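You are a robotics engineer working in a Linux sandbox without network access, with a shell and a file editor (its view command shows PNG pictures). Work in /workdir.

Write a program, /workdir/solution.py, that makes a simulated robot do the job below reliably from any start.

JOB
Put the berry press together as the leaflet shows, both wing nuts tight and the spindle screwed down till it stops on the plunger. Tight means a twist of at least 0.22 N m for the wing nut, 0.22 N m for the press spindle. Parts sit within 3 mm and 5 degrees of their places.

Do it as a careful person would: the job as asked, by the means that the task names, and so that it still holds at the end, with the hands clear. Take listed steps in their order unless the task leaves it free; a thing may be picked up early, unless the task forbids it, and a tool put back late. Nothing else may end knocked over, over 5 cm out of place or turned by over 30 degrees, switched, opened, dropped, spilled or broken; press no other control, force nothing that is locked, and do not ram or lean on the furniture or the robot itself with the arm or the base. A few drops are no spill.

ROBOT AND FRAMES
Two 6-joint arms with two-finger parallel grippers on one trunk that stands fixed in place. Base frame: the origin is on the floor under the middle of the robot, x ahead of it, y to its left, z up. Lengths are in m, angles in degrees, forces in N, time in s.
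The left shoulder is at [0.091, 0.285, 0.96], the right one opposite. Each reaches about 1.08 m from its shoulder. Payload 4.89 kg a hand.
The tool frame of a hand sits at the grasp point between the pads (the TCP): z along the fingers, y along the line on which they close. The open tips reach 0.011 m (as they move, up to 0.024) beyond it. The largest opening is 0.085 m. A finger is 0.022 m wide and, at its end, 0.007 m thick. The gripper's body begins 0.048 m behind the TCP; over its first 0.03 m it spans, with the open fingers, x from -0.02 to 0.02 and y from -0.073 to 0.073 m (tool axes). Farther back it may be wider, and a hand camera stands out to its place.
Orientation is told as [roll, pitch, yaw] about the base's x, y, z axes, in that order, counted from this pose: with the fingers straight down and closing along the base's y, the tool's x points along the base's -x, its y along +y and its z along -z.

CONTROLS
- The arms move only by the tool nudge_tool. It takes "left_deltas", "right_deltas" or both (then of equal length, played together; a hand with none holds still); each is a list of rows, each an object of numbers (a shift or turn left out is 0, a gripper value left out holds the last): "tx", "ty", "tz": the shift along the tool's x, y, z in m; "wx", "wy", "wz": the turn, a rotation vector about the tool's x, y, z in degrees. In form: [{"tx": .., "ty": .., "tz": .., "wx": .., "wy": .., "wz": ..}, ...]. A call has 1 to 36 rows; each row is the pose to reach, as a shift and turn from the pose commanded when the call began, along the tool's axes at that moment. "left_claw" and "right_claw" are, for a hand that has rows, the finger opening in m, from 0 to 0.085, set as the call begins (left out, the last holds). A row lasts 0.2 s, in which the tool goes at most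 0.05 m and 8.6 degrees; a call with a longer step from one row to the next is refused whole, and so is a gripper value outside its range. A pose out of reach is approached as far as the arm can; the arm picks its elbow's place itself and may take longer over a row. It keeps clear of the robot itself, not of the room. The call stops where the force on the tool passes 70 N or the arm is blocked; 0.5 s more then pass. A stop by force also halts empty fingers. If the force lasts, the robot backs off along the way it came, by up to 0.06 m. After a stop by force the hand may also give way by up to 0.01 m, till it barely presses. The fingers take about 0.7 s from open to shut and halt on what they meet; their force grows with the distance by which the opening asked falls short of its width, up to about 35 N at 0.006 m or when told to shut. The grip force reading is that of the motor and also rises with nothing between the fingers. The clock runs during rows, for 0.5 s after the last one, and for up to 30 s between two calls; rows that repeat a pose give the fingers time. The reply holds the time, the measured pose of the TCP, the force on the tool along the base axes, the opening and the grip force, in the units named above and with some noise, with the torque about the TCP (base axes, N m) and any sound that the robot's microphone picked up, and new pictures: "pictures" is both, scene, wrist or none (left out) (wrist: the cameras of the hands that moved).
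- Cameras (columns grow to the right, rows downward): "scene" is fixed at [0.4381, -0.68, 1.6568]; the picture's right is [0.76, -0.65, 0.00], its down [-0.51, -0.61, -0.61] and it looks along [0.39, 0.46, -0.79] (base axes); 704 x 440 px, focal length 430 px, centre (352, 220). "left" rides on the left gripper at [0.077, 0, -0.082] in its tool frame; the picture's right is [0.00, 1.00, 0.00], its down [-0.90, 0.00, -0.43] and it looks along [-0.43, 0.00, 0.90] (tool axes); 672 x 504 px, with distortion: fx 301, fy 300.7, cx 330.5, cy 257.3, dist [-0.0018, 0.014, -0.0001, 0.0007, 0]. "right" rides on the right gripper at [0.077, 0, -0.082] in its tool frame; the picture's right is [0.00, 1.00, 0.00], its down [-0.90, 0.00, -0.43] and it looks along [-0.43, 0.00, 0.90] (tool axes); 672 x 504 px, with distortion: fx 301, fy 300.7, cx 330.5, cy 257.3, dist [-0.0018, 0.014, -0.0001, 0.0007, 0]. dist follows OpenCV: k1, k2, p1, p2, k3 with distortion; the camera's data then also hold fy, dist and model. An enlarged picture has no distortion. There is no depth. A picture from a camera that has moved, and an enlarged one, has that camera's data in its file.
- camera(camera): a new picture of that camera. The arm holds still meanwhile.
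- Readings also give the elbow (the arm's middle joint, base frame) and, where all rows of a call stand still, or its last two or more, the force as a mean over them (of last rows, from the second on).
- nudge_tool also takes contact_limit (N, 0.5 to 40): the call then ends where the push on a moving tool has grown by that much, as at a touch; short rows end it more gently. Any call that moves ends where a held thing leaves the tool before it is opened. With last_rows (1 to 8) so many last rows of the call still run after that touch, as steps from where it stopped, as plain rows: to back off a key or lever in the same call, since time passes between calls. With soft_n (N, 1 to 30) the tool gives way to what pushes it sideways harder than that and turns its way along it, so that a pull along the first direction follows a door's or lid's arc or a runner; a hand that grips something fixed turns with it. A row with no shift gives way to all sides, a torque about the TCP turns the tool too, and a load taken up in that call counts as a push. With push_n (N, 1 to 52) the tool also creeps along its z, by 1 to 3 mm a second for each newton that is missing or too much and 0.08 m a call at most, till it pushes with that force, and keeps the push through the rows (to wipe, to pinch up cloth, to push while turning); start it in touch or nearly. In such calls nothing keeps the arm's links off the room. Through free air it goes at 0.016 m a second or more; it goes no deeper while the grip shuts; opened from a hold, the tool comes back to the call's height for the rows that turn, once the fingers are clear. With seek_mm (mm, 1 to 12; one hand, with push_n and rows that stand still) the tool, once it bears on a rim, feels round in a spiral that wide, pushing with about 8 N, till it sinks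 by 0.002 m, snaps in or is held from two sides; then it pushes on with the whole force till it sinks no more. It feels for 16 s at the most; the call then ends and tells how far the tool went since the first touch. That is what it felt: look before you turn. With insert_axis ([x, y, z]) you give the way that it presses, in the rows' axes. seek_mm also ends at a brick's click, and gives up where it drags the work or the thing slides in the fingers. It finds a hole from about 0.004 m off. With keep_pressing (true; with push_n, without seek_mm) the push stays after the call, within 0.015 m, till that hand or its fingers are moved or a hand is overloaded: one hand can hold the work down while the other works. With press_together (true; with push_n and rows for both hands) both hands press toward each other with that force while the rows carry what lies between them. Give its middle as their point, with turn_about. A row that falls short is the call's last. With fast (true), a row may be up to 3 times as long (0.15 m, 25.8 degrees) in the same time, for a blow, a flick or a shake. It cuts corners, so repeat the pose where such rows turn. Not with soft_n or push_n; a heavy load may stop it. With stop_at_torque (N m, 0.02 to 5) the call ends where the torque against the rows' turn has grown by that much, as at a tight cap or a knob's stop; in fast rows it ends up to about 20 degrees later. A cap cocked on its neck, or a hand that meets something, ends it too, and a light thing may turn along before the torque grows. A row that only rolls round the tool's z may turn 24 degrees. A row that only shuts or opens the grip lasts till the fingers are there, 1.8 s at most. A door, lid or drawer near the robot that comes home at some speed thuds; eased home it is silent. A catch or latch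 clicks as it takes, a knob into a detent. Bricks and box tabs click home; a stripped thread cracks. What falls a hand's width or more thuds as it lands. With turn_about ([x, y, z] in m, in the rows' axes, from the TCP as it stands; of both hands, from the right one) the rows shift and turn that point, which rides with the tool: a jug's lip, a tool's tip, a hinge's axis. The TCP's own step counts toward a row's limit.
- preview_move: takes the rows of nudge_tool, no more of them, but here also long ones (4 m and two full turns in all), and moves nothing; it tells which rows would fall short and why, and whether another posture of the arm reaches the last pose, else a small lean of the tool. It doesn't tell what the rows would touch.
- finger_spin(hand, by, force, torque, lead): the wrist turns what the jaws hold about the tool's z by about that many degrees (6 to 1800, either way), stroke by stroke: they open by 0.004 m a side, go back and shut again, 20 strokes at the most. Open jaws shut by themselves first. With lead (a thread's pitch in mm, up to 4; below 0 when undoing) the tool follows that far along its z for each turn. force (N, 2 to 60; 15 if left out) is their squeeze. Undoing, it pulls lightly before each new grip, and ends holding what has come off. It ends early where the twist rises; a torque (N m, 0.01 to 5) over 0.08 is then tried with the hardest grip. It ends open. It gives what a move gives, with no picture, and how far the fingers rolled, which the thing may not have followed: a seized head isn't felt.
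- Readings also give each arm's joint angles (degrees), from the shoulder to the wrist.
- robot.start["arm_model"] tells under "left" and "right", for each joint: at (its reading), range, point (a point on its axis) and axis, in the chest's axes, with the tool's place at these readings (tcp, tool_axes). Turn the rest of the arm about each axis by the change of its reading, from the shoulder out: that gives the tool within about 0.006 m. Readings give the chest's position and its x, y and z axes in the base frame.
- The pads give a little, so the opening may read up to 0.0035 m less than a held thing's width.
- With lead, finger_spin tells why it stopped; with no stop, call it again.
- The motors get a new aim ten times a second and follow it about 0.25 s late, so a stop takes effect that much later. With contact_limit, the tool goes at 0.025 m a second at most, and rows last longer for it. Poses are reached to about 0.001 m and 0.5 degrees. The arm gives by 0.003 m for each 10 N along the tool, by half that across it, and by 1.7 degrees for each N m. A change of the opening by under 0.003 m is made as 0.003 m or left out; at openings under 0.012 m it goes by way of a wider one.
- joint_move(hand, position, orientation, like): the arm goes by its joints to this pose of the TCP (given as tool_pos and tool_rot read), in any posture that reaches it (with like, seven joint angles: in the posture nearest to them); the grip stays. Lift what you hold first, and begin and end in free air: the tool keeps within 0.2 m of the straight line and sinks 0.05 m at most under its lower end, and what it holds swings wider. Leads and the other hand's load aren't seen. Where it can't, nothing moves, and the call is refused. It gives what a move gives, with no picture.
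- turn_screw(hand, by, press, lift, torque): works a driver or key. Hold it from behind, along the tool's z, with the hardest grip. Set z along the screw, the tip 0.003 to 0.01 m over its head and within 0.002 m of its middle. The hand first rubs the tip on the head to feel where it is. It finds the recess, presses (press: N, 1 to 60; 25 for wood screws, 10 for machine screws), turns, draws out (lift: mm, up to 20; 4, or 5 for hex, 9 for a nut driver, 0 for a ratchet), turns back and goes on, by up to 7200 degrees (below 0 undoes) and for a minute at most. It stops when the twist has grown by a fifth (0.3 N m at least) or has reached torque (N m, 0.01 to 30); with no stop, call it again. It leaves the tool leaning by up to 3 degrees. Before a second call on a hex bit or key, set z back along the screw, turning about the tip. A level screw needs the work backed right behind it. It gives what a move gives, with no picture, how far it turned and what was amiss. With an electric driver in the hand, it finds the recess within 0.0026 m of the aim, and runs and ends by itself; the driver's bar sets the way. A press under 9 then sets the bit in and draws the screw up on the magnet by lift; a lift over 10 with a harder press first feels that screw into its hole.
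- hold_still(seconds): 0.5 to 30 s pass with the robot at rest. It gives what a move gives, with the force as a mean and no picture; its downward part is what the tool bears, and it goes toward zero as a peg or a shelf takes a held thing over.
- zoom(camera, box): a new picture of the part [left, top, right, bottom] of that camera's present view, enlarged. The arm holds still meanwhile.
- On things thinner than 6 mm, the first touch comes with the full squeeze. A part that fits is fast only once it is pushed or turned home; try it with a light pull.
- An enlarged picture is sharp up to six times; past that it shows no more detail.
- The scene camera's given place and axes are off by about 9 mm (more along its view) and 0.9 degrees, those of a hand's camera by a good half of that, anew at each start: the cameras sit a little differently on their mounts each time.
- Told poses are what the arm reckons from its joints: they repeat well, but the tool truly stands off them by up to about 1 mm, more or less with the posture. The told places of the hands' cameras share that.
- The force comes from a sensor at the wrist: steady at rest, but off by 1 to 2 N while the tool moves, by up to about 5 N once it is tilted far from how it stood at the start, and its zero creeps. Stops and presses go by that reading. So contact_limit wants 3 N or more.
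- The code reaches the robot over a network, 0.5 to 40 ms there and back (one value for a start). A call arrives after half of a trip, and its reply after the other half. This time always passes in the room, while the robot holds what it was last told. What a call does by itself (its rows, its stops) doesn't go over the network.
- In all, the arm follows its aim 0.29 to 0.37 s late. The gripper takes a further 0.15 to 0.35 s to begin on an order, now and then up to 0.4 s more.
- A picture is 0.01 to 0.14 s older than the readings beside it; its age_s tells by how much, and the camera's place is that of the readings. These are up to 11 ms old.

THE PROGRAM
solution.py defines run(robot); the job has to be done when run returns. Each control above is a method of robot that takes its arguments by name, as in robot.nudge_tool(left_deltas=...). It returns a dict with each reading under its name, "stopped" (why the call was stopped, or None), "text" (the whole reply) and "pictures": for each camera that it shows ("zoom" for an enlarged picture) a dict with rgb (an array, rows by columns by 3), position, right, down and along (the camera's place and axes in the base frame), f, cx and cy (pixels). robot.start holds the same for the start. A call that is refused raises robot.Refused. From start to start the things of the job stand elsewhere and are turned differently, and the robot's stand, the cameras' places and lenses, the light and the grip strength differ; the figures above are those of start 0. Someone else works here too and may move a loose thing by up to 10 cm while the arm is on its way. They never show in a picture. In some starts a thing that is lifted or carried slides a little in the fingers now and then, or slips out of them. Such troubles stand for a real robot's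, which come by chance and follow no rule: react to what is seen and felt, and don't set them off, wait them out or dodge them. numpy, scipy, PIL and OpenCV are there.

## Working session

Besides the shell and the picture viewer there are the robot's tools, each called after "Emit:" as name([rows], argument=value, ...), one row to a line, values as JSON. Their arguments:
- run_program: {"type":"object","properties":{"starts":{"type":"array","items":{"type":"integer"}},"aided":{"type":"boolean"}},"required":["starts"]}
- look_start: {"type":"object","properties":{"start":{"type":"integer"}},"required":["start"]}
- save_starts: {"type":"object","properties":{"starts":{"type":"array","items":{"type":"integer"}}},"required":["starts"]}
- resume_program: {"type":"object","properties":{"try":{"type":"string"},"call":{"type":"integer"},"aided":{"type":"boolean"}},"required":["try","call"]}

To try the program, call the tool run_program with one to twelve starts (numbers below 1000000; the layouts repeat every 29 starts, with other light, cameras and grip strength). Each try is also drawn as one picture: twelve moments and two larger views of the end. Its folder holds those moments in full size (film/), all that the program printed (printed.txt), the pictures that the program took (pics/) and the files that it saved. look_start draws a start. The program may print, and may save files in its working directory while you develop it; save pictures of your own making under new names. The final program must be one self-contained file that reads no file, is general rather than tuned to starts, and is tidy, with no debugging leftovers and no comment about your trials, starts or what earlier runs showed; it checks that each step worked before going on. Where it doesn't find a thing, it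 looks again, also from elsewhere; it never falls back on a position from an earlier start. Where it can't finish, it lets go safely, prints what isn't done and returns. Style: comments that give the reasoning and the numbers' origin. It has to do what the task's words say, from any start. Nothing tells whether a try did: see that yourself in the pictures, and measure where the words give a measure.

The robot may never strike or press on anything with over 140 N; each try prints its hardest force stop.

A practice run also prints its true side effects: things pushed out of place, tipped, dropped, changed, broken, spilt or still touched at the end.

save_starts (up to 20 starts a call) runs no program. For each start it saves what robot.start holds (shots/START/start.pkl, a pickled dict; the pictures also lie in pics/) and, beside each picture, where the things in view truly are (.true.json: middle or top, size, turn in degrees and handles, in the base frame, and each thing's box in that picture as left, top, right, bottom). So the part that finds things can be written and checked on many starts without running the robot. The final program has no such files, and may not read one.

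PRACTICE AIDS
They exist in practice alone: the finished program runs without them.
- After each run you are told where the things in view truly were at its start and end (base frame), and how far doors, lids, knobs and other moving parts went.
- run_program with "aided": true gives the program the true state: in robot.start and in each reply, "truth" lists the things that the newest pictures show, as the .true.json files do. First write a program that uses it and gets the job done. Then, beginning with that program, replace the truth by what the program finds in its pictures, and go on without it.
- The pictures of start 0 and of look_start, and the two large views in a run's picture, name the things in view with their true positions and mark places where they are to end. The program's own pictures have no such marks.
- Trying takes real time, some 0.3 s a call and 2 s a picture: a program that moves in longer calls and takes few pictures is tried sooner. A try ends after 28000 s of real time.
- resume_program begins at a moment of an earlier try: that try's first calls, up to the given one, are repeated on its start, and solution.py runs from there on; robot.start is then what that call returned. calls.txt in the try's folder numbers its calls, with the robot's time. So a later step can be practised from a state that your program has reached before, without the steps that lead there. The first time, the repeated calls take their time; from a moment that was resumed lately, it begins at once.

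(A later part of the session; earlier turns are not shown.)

```bash
cd /workdir; cat src/p5_arm.py src/p6_bench.py
```

```text
# ------------------------------------------------------------------------------------------------ the arms

ROW_KEYS = ('tx', 'ty', 'tz', 'wx', 'wy', 'wz')
ROW_SHIFT, ROW_TURN, ROW_ROLL = 35 * MM, 8.0, 20.0          # a little under what a row may do
CAMERA = pose(np.array([76.88, -0.1, -81.56]) * MM, np.array([Y, [-.902, 0, -.431], [-.431, 0, .902]]).T)
UPPER_ARM, FOREARM, WRIST_SIDE, WRIST_AHEAD, WRIST_TO_TCP = 0.425, 0.392, 0.134, 0.1, 0.242    # from arm_model
STRETCH = 0.807                     # shoulder to wrist with the elbow still bent by 18 degrees
WIDE_OPEN = 85 * MM
ROLL_LIMIT = 168                    # the last joint stops at 172


def leaned(yaw, lean=0.0, heading=0.0):
    """A tool orientation: turned by yaw, then with the fingers swung by `lean` toward the bearing `heading`."""
    return pose(turn=lean * toward(heading - 90)) @ spin(yaw) @ DOWN


@lru_cache(maxsize=None)
def hand_skin(opening_mm):
    return np.vstack([skin(gripper(opening_mm)[:6], 4 * MM), skin(gripper(opening_mm)[6:], 7 * MM)])


class Arm:
    """One arm: what it can reach, its motions and its camera."""

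    def __init__(self, robot, side):
        self.robot, self.side = robot, side
        self.sign = 1 if side == 'right' else -1
        self.base = np.array([0.06, -0.42 * self.sign, robot.start['chest position'][2]])
        self.mount, self.wood, self.biases = np.zeros(6), None, []
        self.level = 0.0                    # added to all heights, so that both arms agree about the table's
        self.read(robot.start)
        self.aim = self.pose                # the pose last commanded

    def read(self, reply):
        value = lambda name: np.array(reply[f'{self.side}_{name}'], float)
        turn = Rotation.from_euler('xyz', value('tool_rot'), degrees=True).as_matrix()
        self.told = pose(value('tool_pos'), turn) @ DOWN
        self.width, self.force, self.torque = float(value('width')), value('ft_force'), value('wrist_torque')
        self.stopped = reply['stopped']
        self.reply = reply  #dev

    @property
    def pose(self):
        """The tool's pose; its told place is off by up to 1 mm against the steadier one told with the pictures."""
        return shifted(self.told, (np.mean(self.biases, 0) if self.biases else 0) + self.level * UP)

    def heading(self, point):
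        return bearing(point - self.base)

    def wrist(self, at, fingers):
        """The direction of the arm's plane, the wrist's outer joint, and the axis of that joint."""
        outer = at - WRIST_TO_TCP * fingers
        aside = np.degrees(np.arcsin(min(1.0, WRIST_SIDE / flat_distance(outer, self.base))))
        ahead = toward(self.heading(outer) - self.sign * aside)
        return ahead, outer, unit(cross(fingers, cross(UP, ahead)))

    def posture(self, T):
        """How far the arm is stretched at a tool pose, and the angle of its last joint."""
        ahead, outer, axis = self.wrist(T[:3, 3], T[:3, 2])
        inner = outer - WRIST_AHEAD * axis - self.base
        roll = np.degrees(np.arctan2(cross(axis, T[:3, 0]) @ T[:3, 2], -axis @ T[:3, 0]))
        return np.hypot(inner @ ahead, inner[2]), roll

    def reaches(self, T):
        stretch, roll = self.posture(T)
        ahead, _, axis = self.wrist(T[:3, 3], T[:3, 2])
        # The wrist is singular when the fingers point across the arm's plane.
        return 0.3 < stretch < STRETCH and abs(roll) < ROLL_LIMIT and abs(cross(UP, ahead) @ T[:3, 2]) < 0.85

    def rolled(self, at, fingers, roll):
        """The tool pose with the last joint at the angle `roll`."""
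        _, _, axis = self.wrist(at, fingers)
        x = -pose(turn=-roll * fingers)[:3, :3] @ axis
        return pose(at, np.array([x, cross(fingers, x), fingers]).T)

    def line(self, a, b, shift=ROW_SHIFT, turn=ROW_TURN):
        """Poses along the straight way from a to b, turning so that the last joint stays inside its range."""
        rolls = self.posture(a)[1], self.posture(b)[1]
        sweep = np.hypot(abs(rolls[1] - rolls[0]) + abs(self.heading(a[:3, 3]) - self.heading(b[:3, 3])),
                         angle_between(a[:3, 2], b[:3, 2]))
        count = int(max(np.linalg.norm(b[:3, 3] - a[:3, 3]) / shift, sweep / turn)) + 1
        mix = lambda u, v, k: u + (v - u) * k / count
        while True:
            poses = [self.rolled(mix(a[:3, 3], b[:3, 3], k), unit(mix(a[:3, 2], b[:3, 2], k)), mix(*rolls, k))
                     for k in range(count + 1)]
            if max(np.linalg.norm(rotvec(inv(u) @ v)) for u, v in zip(poses, poses[1:])) <= turn:
                return poses[1:]
            count += 1 + count // 5

    def body(self, T, opening, load=None):
        """Balls (middles, radii) that cover the hand, its load, the wrist and the forearm."""
        ahead, outer, axis = self.wrist(T[:3, 3], T[:3, 2])
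        inner = outer - WRIST_AHEAD * axis
        root = inner - self.sign * WRIST_SIDE * cross(UP, ahead)
        span = min(np.linalg.norm(root - self.base), UPPER_ARM + FOREARM - MM)
        along = (span ** 2 + UPPER_ARM ** 2 - FOREARM ** 2) / (2 * span)
        out = unit(root - self.base)
        elbow = self.base + along * out + np.sqrt(UPPER_ARM ** 2 - along ** 2) * cross(out, cross(UP, ahead))
        links = np.vstack([np.linspace(a, b, n) for a, b, n in
                           ((outer + 0.04 * T[:3, 2], outer, 2), (outer, inner, 4), (inner, root, 5), (root, elbow, 12))])
        points = hand_skin(round(opening / MM))
        points = carry(T, points if load is None else np.vstack([points, load]))
        return np.vstack([points, links]), np.r_[np.zeros(len(points)), np.full(len(links), 55 * MM)]

    def play(self, poses, claw=None, **options):
        """One call of nudge_tool, a row for each pose."""
        rows, turn = [], np.zeros(3)
        for T in poses:
            step, last = inv(self.aim) @ T, turn
            turn = rotvec(step)
            if np.linalg.norm(turn - last) > 180:           # past half a revolution the turn goes on counting
                turn = turn - 360 * unit(turn)
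            rows.append(dict(zip(ROW_KEYS, map(float, np.r_[step[:3, 3], turn]))))
        call = {f'{self.side}_deltas': rows}
        if claw is not None:
            call[f'{self.side}_claw'] = float(np.clip(claw, 0, WIDE_OPEN))
        self.read(self.robot.nudge_tool(**call, **options))
        self.aim = self.pose if self.stopped else poses[-1]
        log_arm(self, poses[-1], claw, options)  #dev

    def follow(self, poses, claw=None, **options):
        """Plays any number of poses; tells whether it got through without a stop."""
        poses = poses + poses[-1:]                          # the repeated row lets the arm catch up
        for first in range(0, len(poses), 36):
            self.play(poses[first:first + 36], claw, **options)
            if self.stopped:
                return False
        # Rows count from the pose last commanded, which is not told. Reckoning it from the rows drifts, and the
        # measured pose scatters about it by 0.3 mm: halfway between the two is better than either. A miss far
        # beyond that scatter means that the reckoning was lost while something held the hand.
        miss = inv(self.aim) @ self.pose
        share = 1.0 if np.linalg.norm(miss[:3, 3]) > 1.3 * MM else 0.5
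        self.aim = self.aim @ pose(miss[:3, 3] * share, rotvec(miss) * share)
        return True

    def move(self, T, claw=None, shift=ROW_SHIFT, **options):
        return self.follow(self.line(self.aim, T, shift), claw, **options)

    def settle(self, T, within=0.6 * MM):
        """Closes in on a pose in free air; the joints stick a little, so that may take a few goes."""
        for _ in range(3):
            miss = inv(self.pose) @ T
            if np.linalg.norm(miss[:3, 3]) < within and np.linalg.norm(rotvec(miss)) < 0.6:
                break
            self.move(T)

    def roll(self, by, step=ROW_ROLL, pitch=0.0, **options):
        """Rolls the tool about its fingers, clockwise as seen from the wrist, and follows a thread of that pitch."""
        angles = np.linspace(0, by, int(abs(by) / step) + 2)[1:]
        return self.follow([self.aim @ pose(a / 360 * pitch * UP, a * UP) for a in angles], **options)

    def claw(self, opening):
        """Opens or shuts the fingers; a lone row that stands still lasts till they are there."""
        self.play([self.aim], opening)

    def touch_down(self, force):
        """Lowers the fingertips onto what is just under them, in steps: the force reads true only at rest."""
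        self.play([self.aim] * 2)
        before, start = self.force[2], self.aim
        for depth in range(1, 9):
            self.play([shifted(start, -depth * MM * UP)] * 3)
            if self.force[2] - before > force:
                break

    def twist(self):
        """The twist about the vertical. A seated thread makes it chatter, so this is the middle one of five."""
        readings = []
        for _ in range(5):
            self.read(self.robot.hold_still(seconds=0.5))
            readings.append(self.torque[2])
        log('twist', readings)  #dev
        return np.median(readings)

    def learn_wood(self, views, table):
        self.wood = wood_colour(views, table)
        for view in views:
            view.wood = self.wood

    def look(self, target=None, radius=None):
        """A picture from where the hand is: the whole view, or enlarged about a ball at `target`."""
        if target is None:
            picture = self.robot.camera(camera=self.side)['pictures'][self.side]
        else:
            x, y, depth = carry(inv(self.pose @ CAMERA @ pose(self.mount[:3], self.mount[3:])), target)
            half = np.clip(301 * radius / depth * np.sqrt(1 + (x * x + y * y) / depth ** 2), 42, 252)
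            u = np.clip(330.5 + 301 * x / depth, half * 4 / 3, 672 - half * 4 / 3)
            v = np.clip(257.3 + 301 * y / depth, half, 504 - half)
            box = [int(k) for k in (u - half * 4 / 3, v - half, u + half * 4 / 3, v + half)]
            picture = self.robot.zoom(camera=self.side, box=box)['pictures']['zoom']
        before = self.pose
        self.biases = self.biases[-7:] + [picture['position'] - carry(self.told, CAMERA[:3, 3])]
        self.aim = shifted(self.aim, (self.pose - before)[:3, 3])
        picture['position'] = picture['position'] + self.level * UP
        view = View(picture, (gripper(round(max(self.width, 0) / MM))[:7], self.pose), self.mount, self.wood)
        keep(self, picture, view)  #dev
        return view


# ------------------------------------------------------------------------------------------------ the bench

class Bench:
    """What is known about the table and the things on it, and how the hands get about among them."""

    def __init__(self, robot):
        self.left, self.right = Arm(robot, 'left'), Arm(robot, 'right')
        self.table, self.top = None, None       # the table's height, and the map's cells that belong to it
        self.things = {}                        # name: (solids, pose)
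        self.busy = self.left                   # the arm that is over the table

    def at(self, name):
        return self.things[name][1]

    def place(self, name, T):
        self.things[name] = (self.things[name][0] if name in self.things else SOLIDS[kind_of(name)], T)

    def middle(self, name):
        solids, T = self.things[name]
        return carry(T, middle_of(solids))

    def others(self, *names):
        return [thing for name, thing in self.things.items() if name not in names]

    def gap(self, arm, T, opening, load=None, ignore=()):
        return least_gap(*arm.body(T, opening, load), self.others(*ignore))

    def free(self, arm, poses, opening, need, load=None, ignore=()):
        return all(arm.reaches(T) for T in poses) and all(self.gap(arm, T, opening, load, ignore) > need for T in poses)

    def waypoints(self, arm, start, goal, span):
        """Columns of poses over and round both ends of a way, and round the pan, which is what most ways pass.

        Gives the poses, and which pairs of them may be joined: in a column, on a level, or near the same end.
        """
        a, b = start[:3, 3], goal[:3, 3]
        near = [(0, 0), (0.07, 0), (0.14, 0), (0.07, 70), (0.07, -70), (0.07, 140), (0.07, -140)]
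        columns = [(p + r * toward(arm.heading(p) + 180 + aside), share) for p, share in ((a, 0), (b, 1)) for r, aside in near]
        if 'pan' in self.things:
            pan = self.at('pan')[:3, 3]
            ring = [pan + (PAN_RADIUS * MM + span + 20 * MM) * toward(bearing(b - pan) + k) for k in range(0, 360, 30)]
            columns += [(p, flat_distance(p, a) / (flat_distance(p, a) + flat_distance(p, b))) for p in ring]
        low, high = sorted((a[2], b[2]))
        levels = np.r_[low + np.array([0, 15, 30, 55, 85, 120, 160, 205, 255, 310, 370]) * MM, high + np.array([0, 25]) * MM]
        levels = levels[levels < max(high + MM, arm.base[2] + 0.28)]
        rolls = arm.posture(start)[1], arm.posture(goal)[1]
        nodes = [(start, 0, a[2], 0), (goal, len(near), b[2], 1)]
        for (k, (p, share)), z in product(enumerate(columns), levels):
            fingers = unit(start[:3, 2] * (1 - share) + goal[:3, 2] * share)
            T = arm.rolled([*p[:2], z], fingers, rolls[0] * (1 - share) + rolls[1] * share)
            if arm.reaches(T):
                nodes.append((T, k, z, share))
        poses, column, level, share = (np.array(values) for values in zip(*nodes))
        same = lambda values: values[:, None] == values
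        joined = same(column) | same(level) | same(share)
        joined[0, 1] = joined[1, 0] = True
        return poses, joined

    def hazard(self):
        """How bad it is to lose a part over each cell of the map: on other things, into the pan, or off the table."""
        ramp = lambda distance, safe: np.clip(1 - distance / safe, 0, 1)
        pan = flat_distance(MAP, self.at('pan')[:3, 3])
        return 3 * ramp(self.room(), 50 * MM) + 15 * ramp(self.room(*self.things), 60 * MM) \
            + 8 * (pan < PAN_RADIUS * MM + 10 * MM) + 20 * (pan < 50 * MM)

    def route(self, arm, start, goal, opening, load=None):
        """Rows along the cheapest free way from start to goal, or None.

        A load is carried low and over bare table, where a fall does the least harm. The legs are only checked for
        room once they are part of the cheapest way.
        """
        span = 0.08 if load is None else flat_distance(carry(goal, load), goal[:3, 3]).max()
        poses, joined = self.waypoints(arm, start, goal, span)
        turns = np.einsum('aij,bij->ab', poses[:, :3, :3], poses[:, :3, :3])
        costs = np.hypot(np.linalg.norm(poses[:, None, :3, 3] - poses[:, :3, 3], axis=-1), 0.05 * np.sqrt(abs(3 - turns)))
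        if load is not None:
            places = np.array([[*carry(T, load.mean(0))[:2], carry(T, load)[:, 2].min()] for T in poses])
            on_way = np.linspace(places[:, None], places[None], 9)[1::2]
            costs *= 1 + (self.hazard()[cell_of(on_way)] + (on_way[..., 2] - self.table) / 0.06).mean(0)
        costs = np.where(joined, costs + 0.04, np.inf)      # each corner costs a little
        ends = [(T[:3, 3], self.gap(arm, T, opening, load) - 1.5 * MM) for T in (start, goal)]

        def toll(T):
            """What it costs to pass a pose. A hand that sets out or ends close to something may be as close nearby."""
            gap = self.gap(arm, T, opening, load) if arm.posture(T)[0] < STRETCH + 5 * MM else -np.inf
            wanted = min(12 * MM, *(least + np.linalg.norm(T[:3, 3] - p) / 25 for p, least in ends))
            return 0 if gap > wanted else 0.5 if gap > min(4 * MM, *(least for _, least in ends)) else np.inf

        checked = {0, 1}
        for _ in range(1500):
            lengths, before = dijkstra(costs, indices=0, return_predecessors=True)
            if np.isinf(lengths[1]):
                break
            path = [1]
            while path[0] != 0:
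                path.insert(0, int(before[path[0]]))
            legs = list(zip(path, path[1:]))
            new = next((item for item in path + legs if item not in checked), None)
            if new is None:                                 # the arm lags and would cut the corners, so it rests a row
                load is not None and log('   way', len(checked), '%.2f' % lengths[1], *[(poses[i][:3, 3] * 1000).round() for i in path])  #dev
                return [T for i, j in legs for T in arm.line(poses[i], poses[j]) + [poses[j]]][:-1]
            checked.add(new)
            if new in legs:
                line, most = arm.line(poses[new[0]], poses[new[1]], 8 * MM, 6.0), 0
                for T in line[4::8] + line:                 # a coarse look first finds most obstacles sooner
                    most = max(most, toll(T))
                    if np.isinf(most):
                        break
                costs[new] += most
            else:
                costs[:, new] += toll(poses[new])
        return None

    def travel(self, arm, goal, opening=None, load=None):
        """Takes the hand to a pose; tells whether there was a free way. Only one arm is over the table at a time."""
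        if self.busy not in (arm, None):
            other, self.busy = self.busy, None
            self.park(other)
        self.busy = arm
        # The fingers are slow, so they narrow before the way and widen after it.
        if opening is not None and opening < arm.width - 3 * MM:
            arm.claw(opening)
        rows = self.route(arm, arm.aim, goal, max(arm.width, 0), load)
        if rows is None:
            log('no route', show(arm.pose), show(goal))  #dev
            return False
        if not arm.follow(rows):
            raise Trouble(f'the {arm.side} arm was stopped: {arm.stopped}')
        if opening is not None and opening > arm.width + 3 * MM:
            arm.claw(opening)
        return True

    def park(self, arm):
        """Takes a hand out of the other's way, to its own side in front of the table."""
        rest = shifted(DOWN, [0.42, -0.62 * arm.sign, arm.base[2] - 0.02])
        if np.linalg.norm((arm.pose - rest)[:3, 3]) > 20 * MM and not self.travel(arm, rest):
            raise Trouble(f'the {arm.side} arm found no way back')

    def survey(self, arm):
        """Two rows of overlapping pictures of the arm's half of the table, from 0.1 m over the shoulders."""
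        views = []
        lanes = np.arange(-0.68, 0, 0.22) if arm is self.right else np.arange(0.44, -0.1, -0.22)
        for x, lean, ys in ((0.72, 0, lanes), (0.80, 15, lanes[::-1])):
            for y in ys:
                goal = shifted(leaned(0, lean), [x, y, arm.base[2] + 0.1])
                if self.travel(arm, goal, WIDE_OPEN):
                    views.append(arm.look())
        return views

    def chart_table(self, views):
        """The table is the largest patch of wood in sight, and square to the robot; what is large and pale on it is the leaflet."""
        def patches(tone, least_width):
            solid = cv2.morphologyEx((plan_view(views, tone, self.table) > 0.6).astype('u1'), cv2.MORPH_OPEN,
                                     np.ones((round(least_width / CELL),) * 2))
            count, labels = cv2.connectedComponents(solid)
            return [labels == k for k in range(1, count)]

        wood = max(patches('table', 30 * MM), key=np.sum)
        front = np.median(MAP_X[wood.argmax(0)][wood.any(0)])
        right, left = (np.median(MAP_Y[::way][wood[:, ::way].argmax(1)][wood.any(1)]) for way in (1, -1))
        self.top = (MAP[..., 0] > front) & (MAP[..., 1] > right) & (MAP[..., 1] < left)
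        outline = block((front / MM, MAP_X[-1] / MM), (right / MM, left / MM), (-60, 0))
        self.things['table'] = ([outline], pose(self.table * UP))
        inner = cv2.erode(self.top.astype('u1'), np.ones((25, 25))) > 0
        pale = sorted((MAP[patch & inner][:, :2] for patch in patches('metal', 38 * MM)), key=len, reverse=True)
        pale = [p for p in pale if len(p) * CELL ** 2 > 0.003 and flat_distance(p.mean(0), pale[0].mean(0)) < 0.35]
        if pale:
            # The leaflet stands 0.26 m high and leans away; a wall on its foot line is on the safe side.
            hull = cv2.approxPolyDP(cv2.convexHull((np.vstack(pale) / MM).astype('f4')), 4, True)
            self.things['leaflet'] = ([Solid(hull[:, 0], 0, 260)], pose(self.table * UP))

    def room(self, *ignore):
        """For each cell of the map, how far it is from the table's edge and from all that stands on the table."""
        vacant = self.top.astype('u1')
        for solids, T in self.others('table', *ignore):
            for solid in solids:
                cells = (carry(T, solid.corners) - MAP[0, 0])[:, 1::-1] / CELL
                cv2.fillConvexPoly(vacant, cv2.convexHull(cells.round().astype('i4')), 0)
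        return cv2.distanceTransform(vacant, cv2.DIST_L2, 5) * CELL

    def viewpoint(self, arm, target, distance, yaw, lean, heading):
        """The tool pose that shows the target 16 degrees over the picture's middle, well clear of the fingers."""
        T = leaned(yaw, lean, heading)
        sight = (T @ CAMERA @ pose(turn=16 * X))[:3, 2]
        return shifted(T, target - distance * sight - carry(T, CAMERA[:3, 3]))

    def viewpoints(self, arm, target, distance):
        """Poses to look at a target from, the steepest first; each from another side than the one before."""
        heading = arm.heading(target)
        for lean in (0, 12, 24, 36, 48):
            for roll in (0, 70, -70, 140, -140):
                for farther in (0, 0.05, 0.1, 0.15):
                    T = self.viewpoint(arm, target, distance + farther, heading + roll, lean, heading)
                    if self.free(arm, [T], WIDE_OPEN, 20 * MM):
                        yield T
                        break

    def circle(self, arm, target, distance):
        """Takes the camera round a target, stopping at up to six places that see it from well different sides."""
        heading = arm.heading(target)
        for roll, lean, aside in ((-150, 0, 0), (-75, 25, -70), (0, 0, 0), (0, 35, 0), (75, 25, 70), (150, 0, 0)):
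            for more, farther in product((0, 10, 20, 30), (0, 0.05, 0.1)):
                swing = lean * toward(heading + aside) + more * toward(heading)
                T = self.viewpoint(arm, target, distance + farther, heading + roll, np.linalg.norm(swing), bearing(swing))
                if self.free(arm, [T], WIDE_OPEN, 20 * MM) and self.travel(arm, T, WIDE_OPEN):
                    yield
                    break

    def calibrate(self, arm, edges_of, guess, height, radius, yaws, signed):
        """Finds how the camera sits on the hand, from pictures of one thing from several sides; gives its pose."""
        target, views, singles = guess[:3, 3] + height * UP, [], []
        for _ in self.circle(arm, target, 0.26):
            view = arm.look(target, radius + 15 * MM)
            rough = scan_edges([view], edges_of, [guess @ spin(a) for a in yaws], square(24 * MM, 1.5 * MM), signed)
            T, quality, _ = fit_edges([view], edges_of, rough, [3 * MM] * 3 + [1, 1, 2], signed=signed)
            log('cal', view.n, show(T), round(quality, 2))  #dev
            if quality > 0.4:
                views.append(view)
                singles.append(T)
                guess, yaws = pose(guess[:3, 3], spin(bearing(T[:3, 0]))[:3, :3]), (0,)
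        if len(views) < 4:
            raise Trouble(f'the {arm.side} camera could not be calibrated')
        # First make the single fits agree, then fit all edges together.
        marks = [edges_of(view, T)[0][::5] for view, T in zip(views, singles)]
        shown = [view.pixels(carry(T, points)) for view, T, points in zip(views, singles, marks)]
        scale = np.array([5 * MM] * 3 + [0.01, 0.01, 2] + MOUNT_DOUBT)

        def misses(z):
            T = nudged(guess, z * scale, np.eye(3))
            for view in views:
                view.remount((z * scale)[6:])
            return np.concatenate([(v.pixels(carry(T, p)) - s).ravel() for v, p, s in zip(views, marks, shown)] + [z])

        step = least_squares(misses, np.zeros(12), loss='soft_l1').x * scale
        T, quality, arm.mount = fit_edges(views, edges_of, nudged(guess, step * [1, 1, 1, 0, 0, 1, 0, 0, 0, 0, 0, 0], np.eye(3)),
                                          [3 * MM] * 3 + [0, 0, 1], reach=1 * MM, mount=step[6:], signed=signed)
        log('calibrated', arm.side, show(T), round(quality, 2), arm.mount * [1e3, 1e3, 1e3, 1, 1, 1])  #dev
        if quality < 0.4:
            raise Trouble(f'the {arm.side} camera could not be calibrated')
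        return T, views
```

```bash
cd /workdir; sed -n 1,330p src/p7_hand.py
```

```text
# ------------------------------------------------------------------------------------------------ finding the parts

FLAT = [2 * MM, 2 * MM, 0.3 * MM, 0, 0, 3]                  # the doubt about a part that rests on a known level,
ROLLING = [2 * MM, 2 * MM, 0.5 * MM, 3, 3, 3]               # about one that may have rolled or may lean,
SIGHTED = [0.7 * MM, 0.7 * MM, 0.7 * MM, 2, 2, 2]           # about one just measured from above,
THREADED = [1 * MM, 1 * MM, 2 * MM, 0.5, 0.5, 3]            # about one on its thread,
GRIPPED = [1.2 * MM, 0.4 * MM, 0.4 * MM, 0.5, 0.7, 0.5]     # about one just gripped, in tool axes,
CARRIED = [0.4 * MM, 0.3 * MM, 1.0 * MM, 1.0, 1.0, 0.5]     # and about one carried since


def sure(name):
    """The share of its edges that a model must match to count as found.

    In the right place it matches over 0.6 of them, in a wrong one under 0.4; bright metal mirrors the table and
    loses some more.
    """
    return {'wing nut': 0.35, 'spindle': 0.45}.get(kind_of(name), 0.52)


class Eyes(Bench):
    """Finds the loose parts and measures where they are."""

    def __init__(self, robot):
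        super().__init__(robot)
        self.fallen = {}                        # parts that may lie in any posture, with the pose they were meant for

    def close_up(self, arm, solids, T, margin):
        return arm.look(carry(T, middle_of(solids)), radius_of(solids) + margin)

    def refit(self, arm, name, span, doubt, yaws=(0,)):
        """Measures a known part in a close-up, near where it is believed to be; tells whether it is there."""
        solids, T = self.things[name]
        view, middle = self.close_up(arm, solids, T, span + 4 * MM), self.middle(name)
        # A post's end is part of the pan's model and lies in a hole that the crossbar's lacks: they don't hide it.
        others = self.others(name, 'table', *(('pan', 'crossbar') if name == 'post' else ()))
        edges_of = lambda v, S: visible_edges(v, solids, S, others)
        if len(edges_of(view, T)[0]) < 40:                  # it is hidden from here, so there is nothing to learn
            log('refit', name, view.n, 'hidden')  #dev
            return True
        guesses = [pose(middle, yaw * UP) @ shifted(T, -middle) for yaw in yaws]
        rough = scan_edges([view], edges_of, guesses, square(span, 1.25 * MM))
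        S, quality, _ = fit_edges([view], edges_of, rough, doubt, reach=1.5 * MM)
        log('refit', name, view.n, show(S), 'moved', ((S - T)[:3, 3] * 1000).round(1), round(quality, 2))  #dev
        if quality > sure(name):
            self.place(name, S)
        return quality > sure(name)

    def triangulate(self, arm, name, yaws=(0,)):
        """Measures a part under the upright hand from two sides: it lies where the two lines of sight cross."""
        weights, pulls = [], []
        for again in (False, True):
            if again:
                arm.roll(-120 if arm.posture(arm.aim)[1] < 40 else 120)
            if not self.refit(arm, name, 4 * MM, THREADED, yaws):
                raise Trouble(f'the {kind_of(name)} is not where it should be')
            sight = unit(self.middle(name) - carry(arm.pose, CAMERA[:3, 3]))
            weights.append(np.eye(3) - np.outer(sight, sight))
            pulls.append(weights[-1] @ self.middle(name))
        self.place(name, shifted(self.at(name), np.linalg.solve(sum(weights), sum(pulls)) - self.middle(name)))
        log('   crossing', show(self.at(name)))  #dev

    def nearest(self, point):
        return min((self.right, self.left), key=lambda arm: flat_distance(point, arm.base))

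    def spot(self, views, name, allowed=True):
        """Where the pictures suggest that a part stands, clear of all that is known; or None."""
        own = (name, 'block') if name == 'spindle' else (name,)
        return spot(views, kind_of(name), self.table, allowed & (self.room(*own) > 6 * MM), self.others('table', *own))

    def sight(self, name, distance=0.14):
        """Looks for a part that stands near where it was, from up to three sides; tells whether it is there."""
        solids, kind, last = self.things[name][0], kind_of(name), self.middle(name)
        arm, others = self.nearest(last), self.others(name, 'table')
        edges_of = lambda v, S: visible_edges(v, solids, S, others)
        for T in islice(self.viewpoints(arm, last, 0.16 + radius_of(solids)), 3):
            if not self.travel(arm, T, WIDE_OPEN):
                continue
            rough = self.spot([arm.look()], name, flat_distance(MAP, last) < distance)
            if rough is None:
                continue
            rests, doubt = postures(kind, rough), ROLLING if kind == 'wing nut' else FLAT
            view = self.close_up(arm, solids, rests[0][0], 15 * MM)
            guesses = [scan_edges([view], edges_of, turns, square(9 * MM, 1.5 * MM)) for turns in rests]
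            T, quality, _ = max((fit_edges([view], edges_of, T, doubt) for T in guesses), key=itemgetter(1))
            shown = len(edges_of(view, T)[0]) / (1 + len(visible_edges(view, solids, T)[0]))
            log('sight', name, view.n, show(rough)[:2], show(T), 'from last', ((rough[:3, 3] - last)[:2] * 1000).round(), round(quality, 2), round(shown, 2))  #dev
            if quality > max(sure(name), 0.42) and shown > 0.6:
                self.place(name, T)
                return True
        return False

    def search(self, name, views):
        """Tries the likeliest places for a standing part in pictures of the table, till a close look confirms one."""
        allowed = True
        for _ in range(6):
            rough = self.spot(views, name, allowed)
            if rough is None:
                break
            log('candidate', name, show(rough)[:2], round(spot.score, 2))  #dev
            self.place(name, postures(kind_of(name), rough)[0][0])
            if self.sight(name, 40 * MM):
                return True
            allowed = allowed & (flat_distance(MAP, rough[:3, 3]) > 40 * MM)
            del self.things[name]
        return False

    def find(self, name):
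        """Looks all over the table for a part that isn't known yet."""
        if name not in self.things and not self.search(name, self.survey(self.left) + self.survey(self.right)):
            raise Trouble(f'the {kind_of(name)} was not found')

    def evidence(self, name, views, grid):
        """For each point of a grid, how strongly the pictures speak for (up to 1) or against the part being there.

        The part's tone is no news where it may belong to a known thing or to the floor, and another tone says
        nothing against a point that is hidden.
        """
        tones, points, pan = TONES[kind_of(name)], grid.reshape(-1, 3), self.at('pan')
        things = self.others(name, 'table', 'leaflet')
        alike = [(POSTS, pan)] + [self.things[other] for other in self.things
                                  if other != name and tones & TONES.get(kind_of(other), set())]
        votes, seen = [], np.zeros(len(points))
        for view in views:
            tone = np.max([view.tone(tone) for tone in tones], 0)
            if 'oak' in tones:                              # lit from straight above, oak is as pale as the table
                tone = np.maximum(tone, view.tone('table') * (1 - open_share(view, [(PAN_INSIDE, pan)])))
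            tone = cv2.medianBlur(tone.astype('f4'), 5)
            at = view.pixels(points).reshape(len(grid), -1, 2)
            clear = (view.inside(at) * sample(open_share(view), at)).ravel()
            behind = view.eye + (points - view.eye) * ((view.eye[2] - self.table) / (view.eye[2] - points[:, 2:]))
            news = sample(tone * open_share(view, alike), at).ravel() * self.top[cell_of(behind)]
            votes.append((clear * (news - 1.5 * (1 - sample(tone, at).ravel()))).astype('f4'))
            seen += clear
        score = np.sum(votes, 0) / np.maximum(seen, 3)
        # What is hidden is only worked out where that could turn the vote.
        open_vote = np.flatnonzero((score < 0) & (np.max(votes, 0) > 0.3))
        for view, vote in zip(views, votes):
            against = open_vote[vote[open_vote] < 0]
            vote[against[hidden(points[against], view.eye, things, 0)]] = 0
        score = np.maximum(np.sum(votes, 0) / np.maximum(seen, 3), -1)
        for solids, T in things:                            # the models lack the slots and sockets: a mild vote against
            local, corners = carry(inv(T), points), corners_of(solids)
            near = np.flatnonzero(((local > corners.min(0)) & (local < corners.max(0))).all(1))
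            score[near[within(solids, local[near])]] = -0.3
        return score.reshape(grid.shape[:3])

    def inspect(self, name, rough):
        """Looks at a place from all sides and fits the part there in whatever posture; gives a quality and a pose."""
        self.place(name, rough)
        solids, middle = self.things[name][0], self.middle(name)
        arm, radius = self.nearest(middle), radius_of(solids) + 20 * MM
        views = [arm.look(middle, radius) for _ in self.circle(arm, middle, 0.18 + radius)]
        if len(views) < 2:
            return 0.0, rough
        grid = lattice([*middle[:2] - radius, max(middle[2] - radius, self.table + MM)], middle + radius, radius / 35)
        guesses = [rough] + [T for _, T in likely_poses(solids, grid, self.evidence(name, views, grid), 16)]
        quality, T = best_fit(views, solids, guesses, self.others(name, 'table', 'leaflet'), self.table)
        log('inspect', name, views[0].n, len(views), show(rough)[:3], show(T), 'tilt %.0f' % angle_between(T[:3, 2], UP), round(quality, 2))  #dev
        return quality, turned_over(solids, T) if kind_of(name) in ('stave', 'hoop') and T[2, 2] < 0 else T

    def hunt(self, name, views, low, high):
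        """Looks for a part in any posture between two corners on the map; tells whether it was found."""
        solids, last = self.things[name]
        top = carry(last, corners_of(solids))[:, 2].max() + 20 * MM         # it has not fallen upward
        grid = lattice([*low[:2], self.table + 2 * MM], [*high[:2], top], 4 * MM)
        score = self.evidence(name, views, grid)
        # It may also have dropped into its place, where the colours show little of it.
        suspects = [(0.35, self.fallen[name])] if name in self.fallen else []
        for _ in range(3):
            suspects += likely_poses(solids, grid, score, 1)
            score[np.linalg.norm(grid - carry(suspects[-1][1], middle_of(solids)), axis=-1) < radius_of(solids)] = -1
        log('hunt', name, views[0].n, len(views), *[(round(float(m), 2), show(T)[:3]) for m, T in suspects])  #dev
        best = (sure(name), None)
        for merit, rough in sorted(suspects, key=first, reverse=True):
            if merit > 0.05 and best[0] < sure(name) + 0.1:
                best = max(best, self.inspect(name, rough), key=first)
        self.place(name, last if best[1] is None else best[1])
        if best[1] is not None:
            self.fallen.setdefault(name, last)
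        return best[1] is not None

    def locate(self, name):
        """Measures a loose part afresh, as it may have been moved or have fallen; if need be all the table is searched."""
        if name not in self.fallen and (kind_of(name) == 'stave' or self.sight(name)):
            return                                          # a stave in its slot is measured from just over it
        under = np.array([*self.middle(name)[:2], self.table + 30 * MM])
        arm = self.nearest(under)
        views = [arm.look() for _ in self.circle(arm, under, 0.3)]
        if views and self.hunt(name, views, under - 0.22, under + 0.22):
            return
        views = self.survey(self.left) + self.survey(self.right)
        if not self.hunt(name, views, MAP[self.top].min(0), MAP[self.top].max(0)):
            raise Trouble(f'the {kind_of(name)} was not found')


# ------------------------------------------------------------------------------------------------ grips

class Grip:
    """A way to hold a part: the tool's pose in the part's frame.

    The point `at` (mm) comes to lie between the pads, `depth` mm behind their tips. At yaw 0 the fingers close
    along the frame's y; `tilt` swings them about that line. `spare` is the gap at each pad before they close in to
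    `shut`; under the width `least` the grip has failed. A grip that `feels` first sets the fingertips on the table.
    `cost` is how many mm of room it is worth to use another grip.
    """

    def __init__(self, at, yaw, width, depth, tilt=0, aside=0, spare=5, frame=np.eye(4), cost=0.0, least=None, shut=0,
                 feels=False):
        self.width, self.opening, self.shut = width * MM, (width + 2 * spare) * MM, shut * MM
        self.least = (width - 4.5 if least is None else least) * MM      # the pads give by up to 3.5 mm
        self.pose = (frame @ pose(np.array(at) * MM) @ spin(yaw) @ DOWN @ pose(turn=tilt * Y)
                     @ pose([aside * MM, 0, depth * MM - tip_reach(self.width)]))
        self.cost, self.feels = cost + abs(tilt) / 5, feels

    def holds(self, arm):
        return self.least < arm.width < self.width + 4 * MM


def tilts(*angles):
    return [0] + [side * angle for angle in angles for side in (1, -1)]


def low_grip(frame, yaw, width, tilt, **more):
    """A grip on a small thing that lies at the origin of `frame`, with the pads 1 mm over that level.

    A tilted pad reaches down with one corner only, so that corner goes beside the thing's middle.
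    """
    lean, aside = np.radians(abs(tilt)), np.sign(tilt) * min(6.0, abs(tilt) / 4)
    height = 1 + (11 - abs(aside)) * np.sin(lean) + 2 * np.cos(lean)
    return Grip((0, 0, height), yaw, width, 2, tilt, aside, frame=frame, **more)


def tip_grips(T, table):
    """Grips across the wing tips of a nut on its side; those that lean toward its top still serve when it stands.

    A pad needs 4 mm of hold on a tip, and a wing that rests on the table is only 5 mm high: so it may lean little.
    The fingers close just far enough for their full force, so that a nut that slips is not flung.
    """
    middle = carry(T, WING_TIP * MM * UP)
    under = inv(T) @ pose([*middle[:2], table], bearing(T[:3, 0]) * UP)
    return [low_grip(under, yaw, NUT_SPAN, tilt, least=42, shut=NUT_SPAN - 7, feels=True)
            for yaw in (90, -90) for tilt in tilts(15, 20)]


def presses(T, heading):
    """The shut fingertips on the barrel of a nut, upright or leaning about toward `heading`, the most upright first."""
    barrel = carry(T, NUT[0].corners)
    ridge = barrel[barrel[:, 2] > barrel[:, 2].max() - 2 * MM]
    top = inv(T) @ pose([*ridge[:, :2].mean(0), carry(T, corners_of(NUT))[:, 2].max()])
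    turns = [(yaw, 0) for yaw in range(0, 360, 30)] + \
            [(heading + aside + 90 + 90 * side, side * tilt)
             for tilt in (12, 20, 28, 36, 44, 50, 55) for aside in tilts(25, 50, 90) for side in (1, -1)]
    # Leaning, they bear on an edge 10 mm from their middle.
    return [Grip((0, 0, 0), yaw, 0, 0, tilt, 10 * np.sign(tilt), spare=0, frame=top) for yaw, tilt in turns]


# Grips on standing parts. The staves by the posts are held by their edges, as no finger fits between stave and post;
# the others by their faces, as no finger fits between two staves.
STAVE_EDGES = [Grip((0, 0, 86), yaw, 22, 10) for yaw in (0, 180)]
STAVE_FACES = [Grip((0, 0, 86), yaw, 12, 10, tilt, spare=4) for yaw in (90, -90) for tilt in tilts(10, 20, 30)]
HOOP_GRIPS = [Grip((0, 57.5, 8), yaw, 23, 6, frame=T) for T in all_round(np.eye(4)) for yaw in (0, 180)] + \
             [low_grip(T @ pose([0, 57.5 * MM, MM]), yaw, 23, tilt, cost=4)
              for T in all_round(np.eye(4)) for yaw in (0, 180) for tilt in tilts(15, 30)[1:]]
PLUNGER_GRIPS = [Grip((0, 0, 104), yaw, 39.8, 10, tilt) for yaw in range(0, 360, 30) for tilt in tilts(15, 30)]
BAR_GRIPS = [Grip((0, 0, 8), yaw, 30, 5) for yaw in (0, 180)] + \
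            [low_grip(pose((BAR_HEIGHT + 1) * MM * UP), yaw, 28, tilt, cost=10)
             for yaw in range(0, 360, 15) for tilt in tilts(15, 23, 30, 37, 45)]
NUT_GRIPS = [Grip((0, 0, 6), yaw, 2 * NUT_RADIUS, 3, spare=6) for yaw in (0, 180)]
HUB_GRIPS = [Grip((0, 0, 87), yaw, 22, 7, spare=8) for yaw in (0, 180)]
SPINDLE_GRIPS = HUB_GRIPS + [Grip((0, 0, 87), yaw, 22, 7, tilt)
                             for yaw in (22, -22, 158, 202) for tilt in tilts(10, 15, 20, 25, 30)[1:]]
STANDING_GRIPS = {
    'stave': STAVE_EDGES + STAVE_FACES, 'hoop': HOOP_GRIPS, 'plunger': PLUNGER_GRIPS, 'crossbar': BAR_GRIPS,
    'spindle': SPINDLE_GRIPS,
    'wing nut': [low_grip(pose(2 * MM * UP), yaw, 2 * NUT_RADIUS, tilt, spare=6)
                 for yaw in (0, 180) for tilt in tilts(15, 30)] +
                [Grip((0, 0, WING_TIP), yaw, NUT_SPAN, 8, tilt, cost=2)
                 for yaw in (90, -90) for tilt in tilts(15, 30, 45)]}

# Where a part can be held however it lies: the point between the pads, the line along which they close, the width.
# For the nut these are its barrel and the pairs of opposite sides of its outline.
HOLDS = {
    'stave': [((0, 0, z), line, width) for z in (14, 32, 50, 68, 86) for line, width in ((X, 12), (Y, 22))],
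    'hoop': [(57.5 * toward(a) + 7.5 * UP, toward(a), 23) for a in range(0, 360, 20)],
    'plunger': [((0, 0, z), toward(a), 37.6) for z in (45, 70, 95) for a in range(0, 180, 15)],
    'crossbar': [((x, 0, 7), Y, 30) for x in (0, 35, -35)] + [((x, 0, 7), UP, BAR_HEIGHT) for x in (30, -30)] +
                [((0, 0, 21), toward(a), 28) for a in range(0, 180, 30)],
    'spindle': [((0, 0, z), toward(a), width) for z, width in ((48, 13), (62, 13), (85, 22)) for a in range(0, 180, 15)],
    'wing nut': [((0, 0, 6), Y, 2 * NUT_RADIUS), ((0, 0, WING_TIP), X, NUT_SPAN), ((0, 0, 11.7), UP, 23.5)] +
                [((side * x, 0, z), (side * across, 0, along), width) for side in (1, -1)
                 for x, z, across, along, width in ((0.5, 15.5, -0.914, 0.407, 40.3), (-3, 14, -0.656, 0.755, 36.3))]}


def any_grips(kind, T, table):
    """Grips from above on a part in any pose, at the ten holds that lie most level; deep and wide ones cost least."""
    grips = []
    for at, line, width in sorted(HOLDS[kind], key=lambda hold: round(abs(T[2, :3] @ hold[1]), 2))[:10]:
        point, line = carry(T, np.array(at) * MM), T[:3, :3] @ line
        if abs(line[2]) > 0.65:
            break
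        # A nut rolls into place between level pads, and may turn between them to a narrower width.
        line, least = (unit(line * [1, 1, 0]), 10) if kind == 'wing nut' else (line, None)
        up = unit(UP - line * line[2])
        depths = {min(depth, (point[2] - table) / MM) for depth in (12, 9, 6, 3)}
        for depth in depths:
            frame = inv(T) @ pose(point - depth * MM * up, np.array([cross(line, up), line, up]).T)
            cost = max(depths) - depth + 5 * abs(line[2])
            feels = kind == 'wing nut' and depth > (point[2] - table) / MM - 3
            grips += [low_grip(frame, yaw, width, tilt, spare=spare, least=least, feels=feels,
                               cost=cost + 3 * (4 - spare))
                      for yaw, tilt, spare in product((0, 180), tilts(15, 30, 45, 55), (4, 2))]
    part = [(SOLIDS[kind], np.eye(4))]
    return [grip for grip in grips if least_gap(carry(grip.pose, hand_skin(round(grip.opening / MM))), 0, part) > 0.7 * MM]


# ------------------------------------------------------------------------------------------------ handling

# How far a part is lifted to clear its holder, and from how high it is set into one: a slot is 18 mm deep, the
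# spindle's block 36 mm.
LIFTS = {'stave': 28 * MM, 'spindle': 42 * MM, 'hoop': 20 * MM, 'plunger': 20 * MM, 'crossbar': 20 * MM,
         'wing nut': 20 * MM}
# Where a part is tried if it bears on a rim: two rings, spaced by about the play that the fits have.
PECKS = [0 * X] + [r * MM * toward(a + turn) for r, turn in ((1.3, 0), (2.5, 30)) for a in (0, 180, 60, 240, 120, 300)]
# A nut may roll by 35 degrees before it slides, so the fingertips are set that far behind the top of its barrel.
LAG = 4.5 * MM
EFFORT = 24                         # what a step may cost before it is given up: 1 for a move, 2 for a mishap

# The part is lowered into its goal from `drop` above it; without a drop it stays on what bears it.
Move = namedtuple('Move', 'arm name grip goal drop')
```

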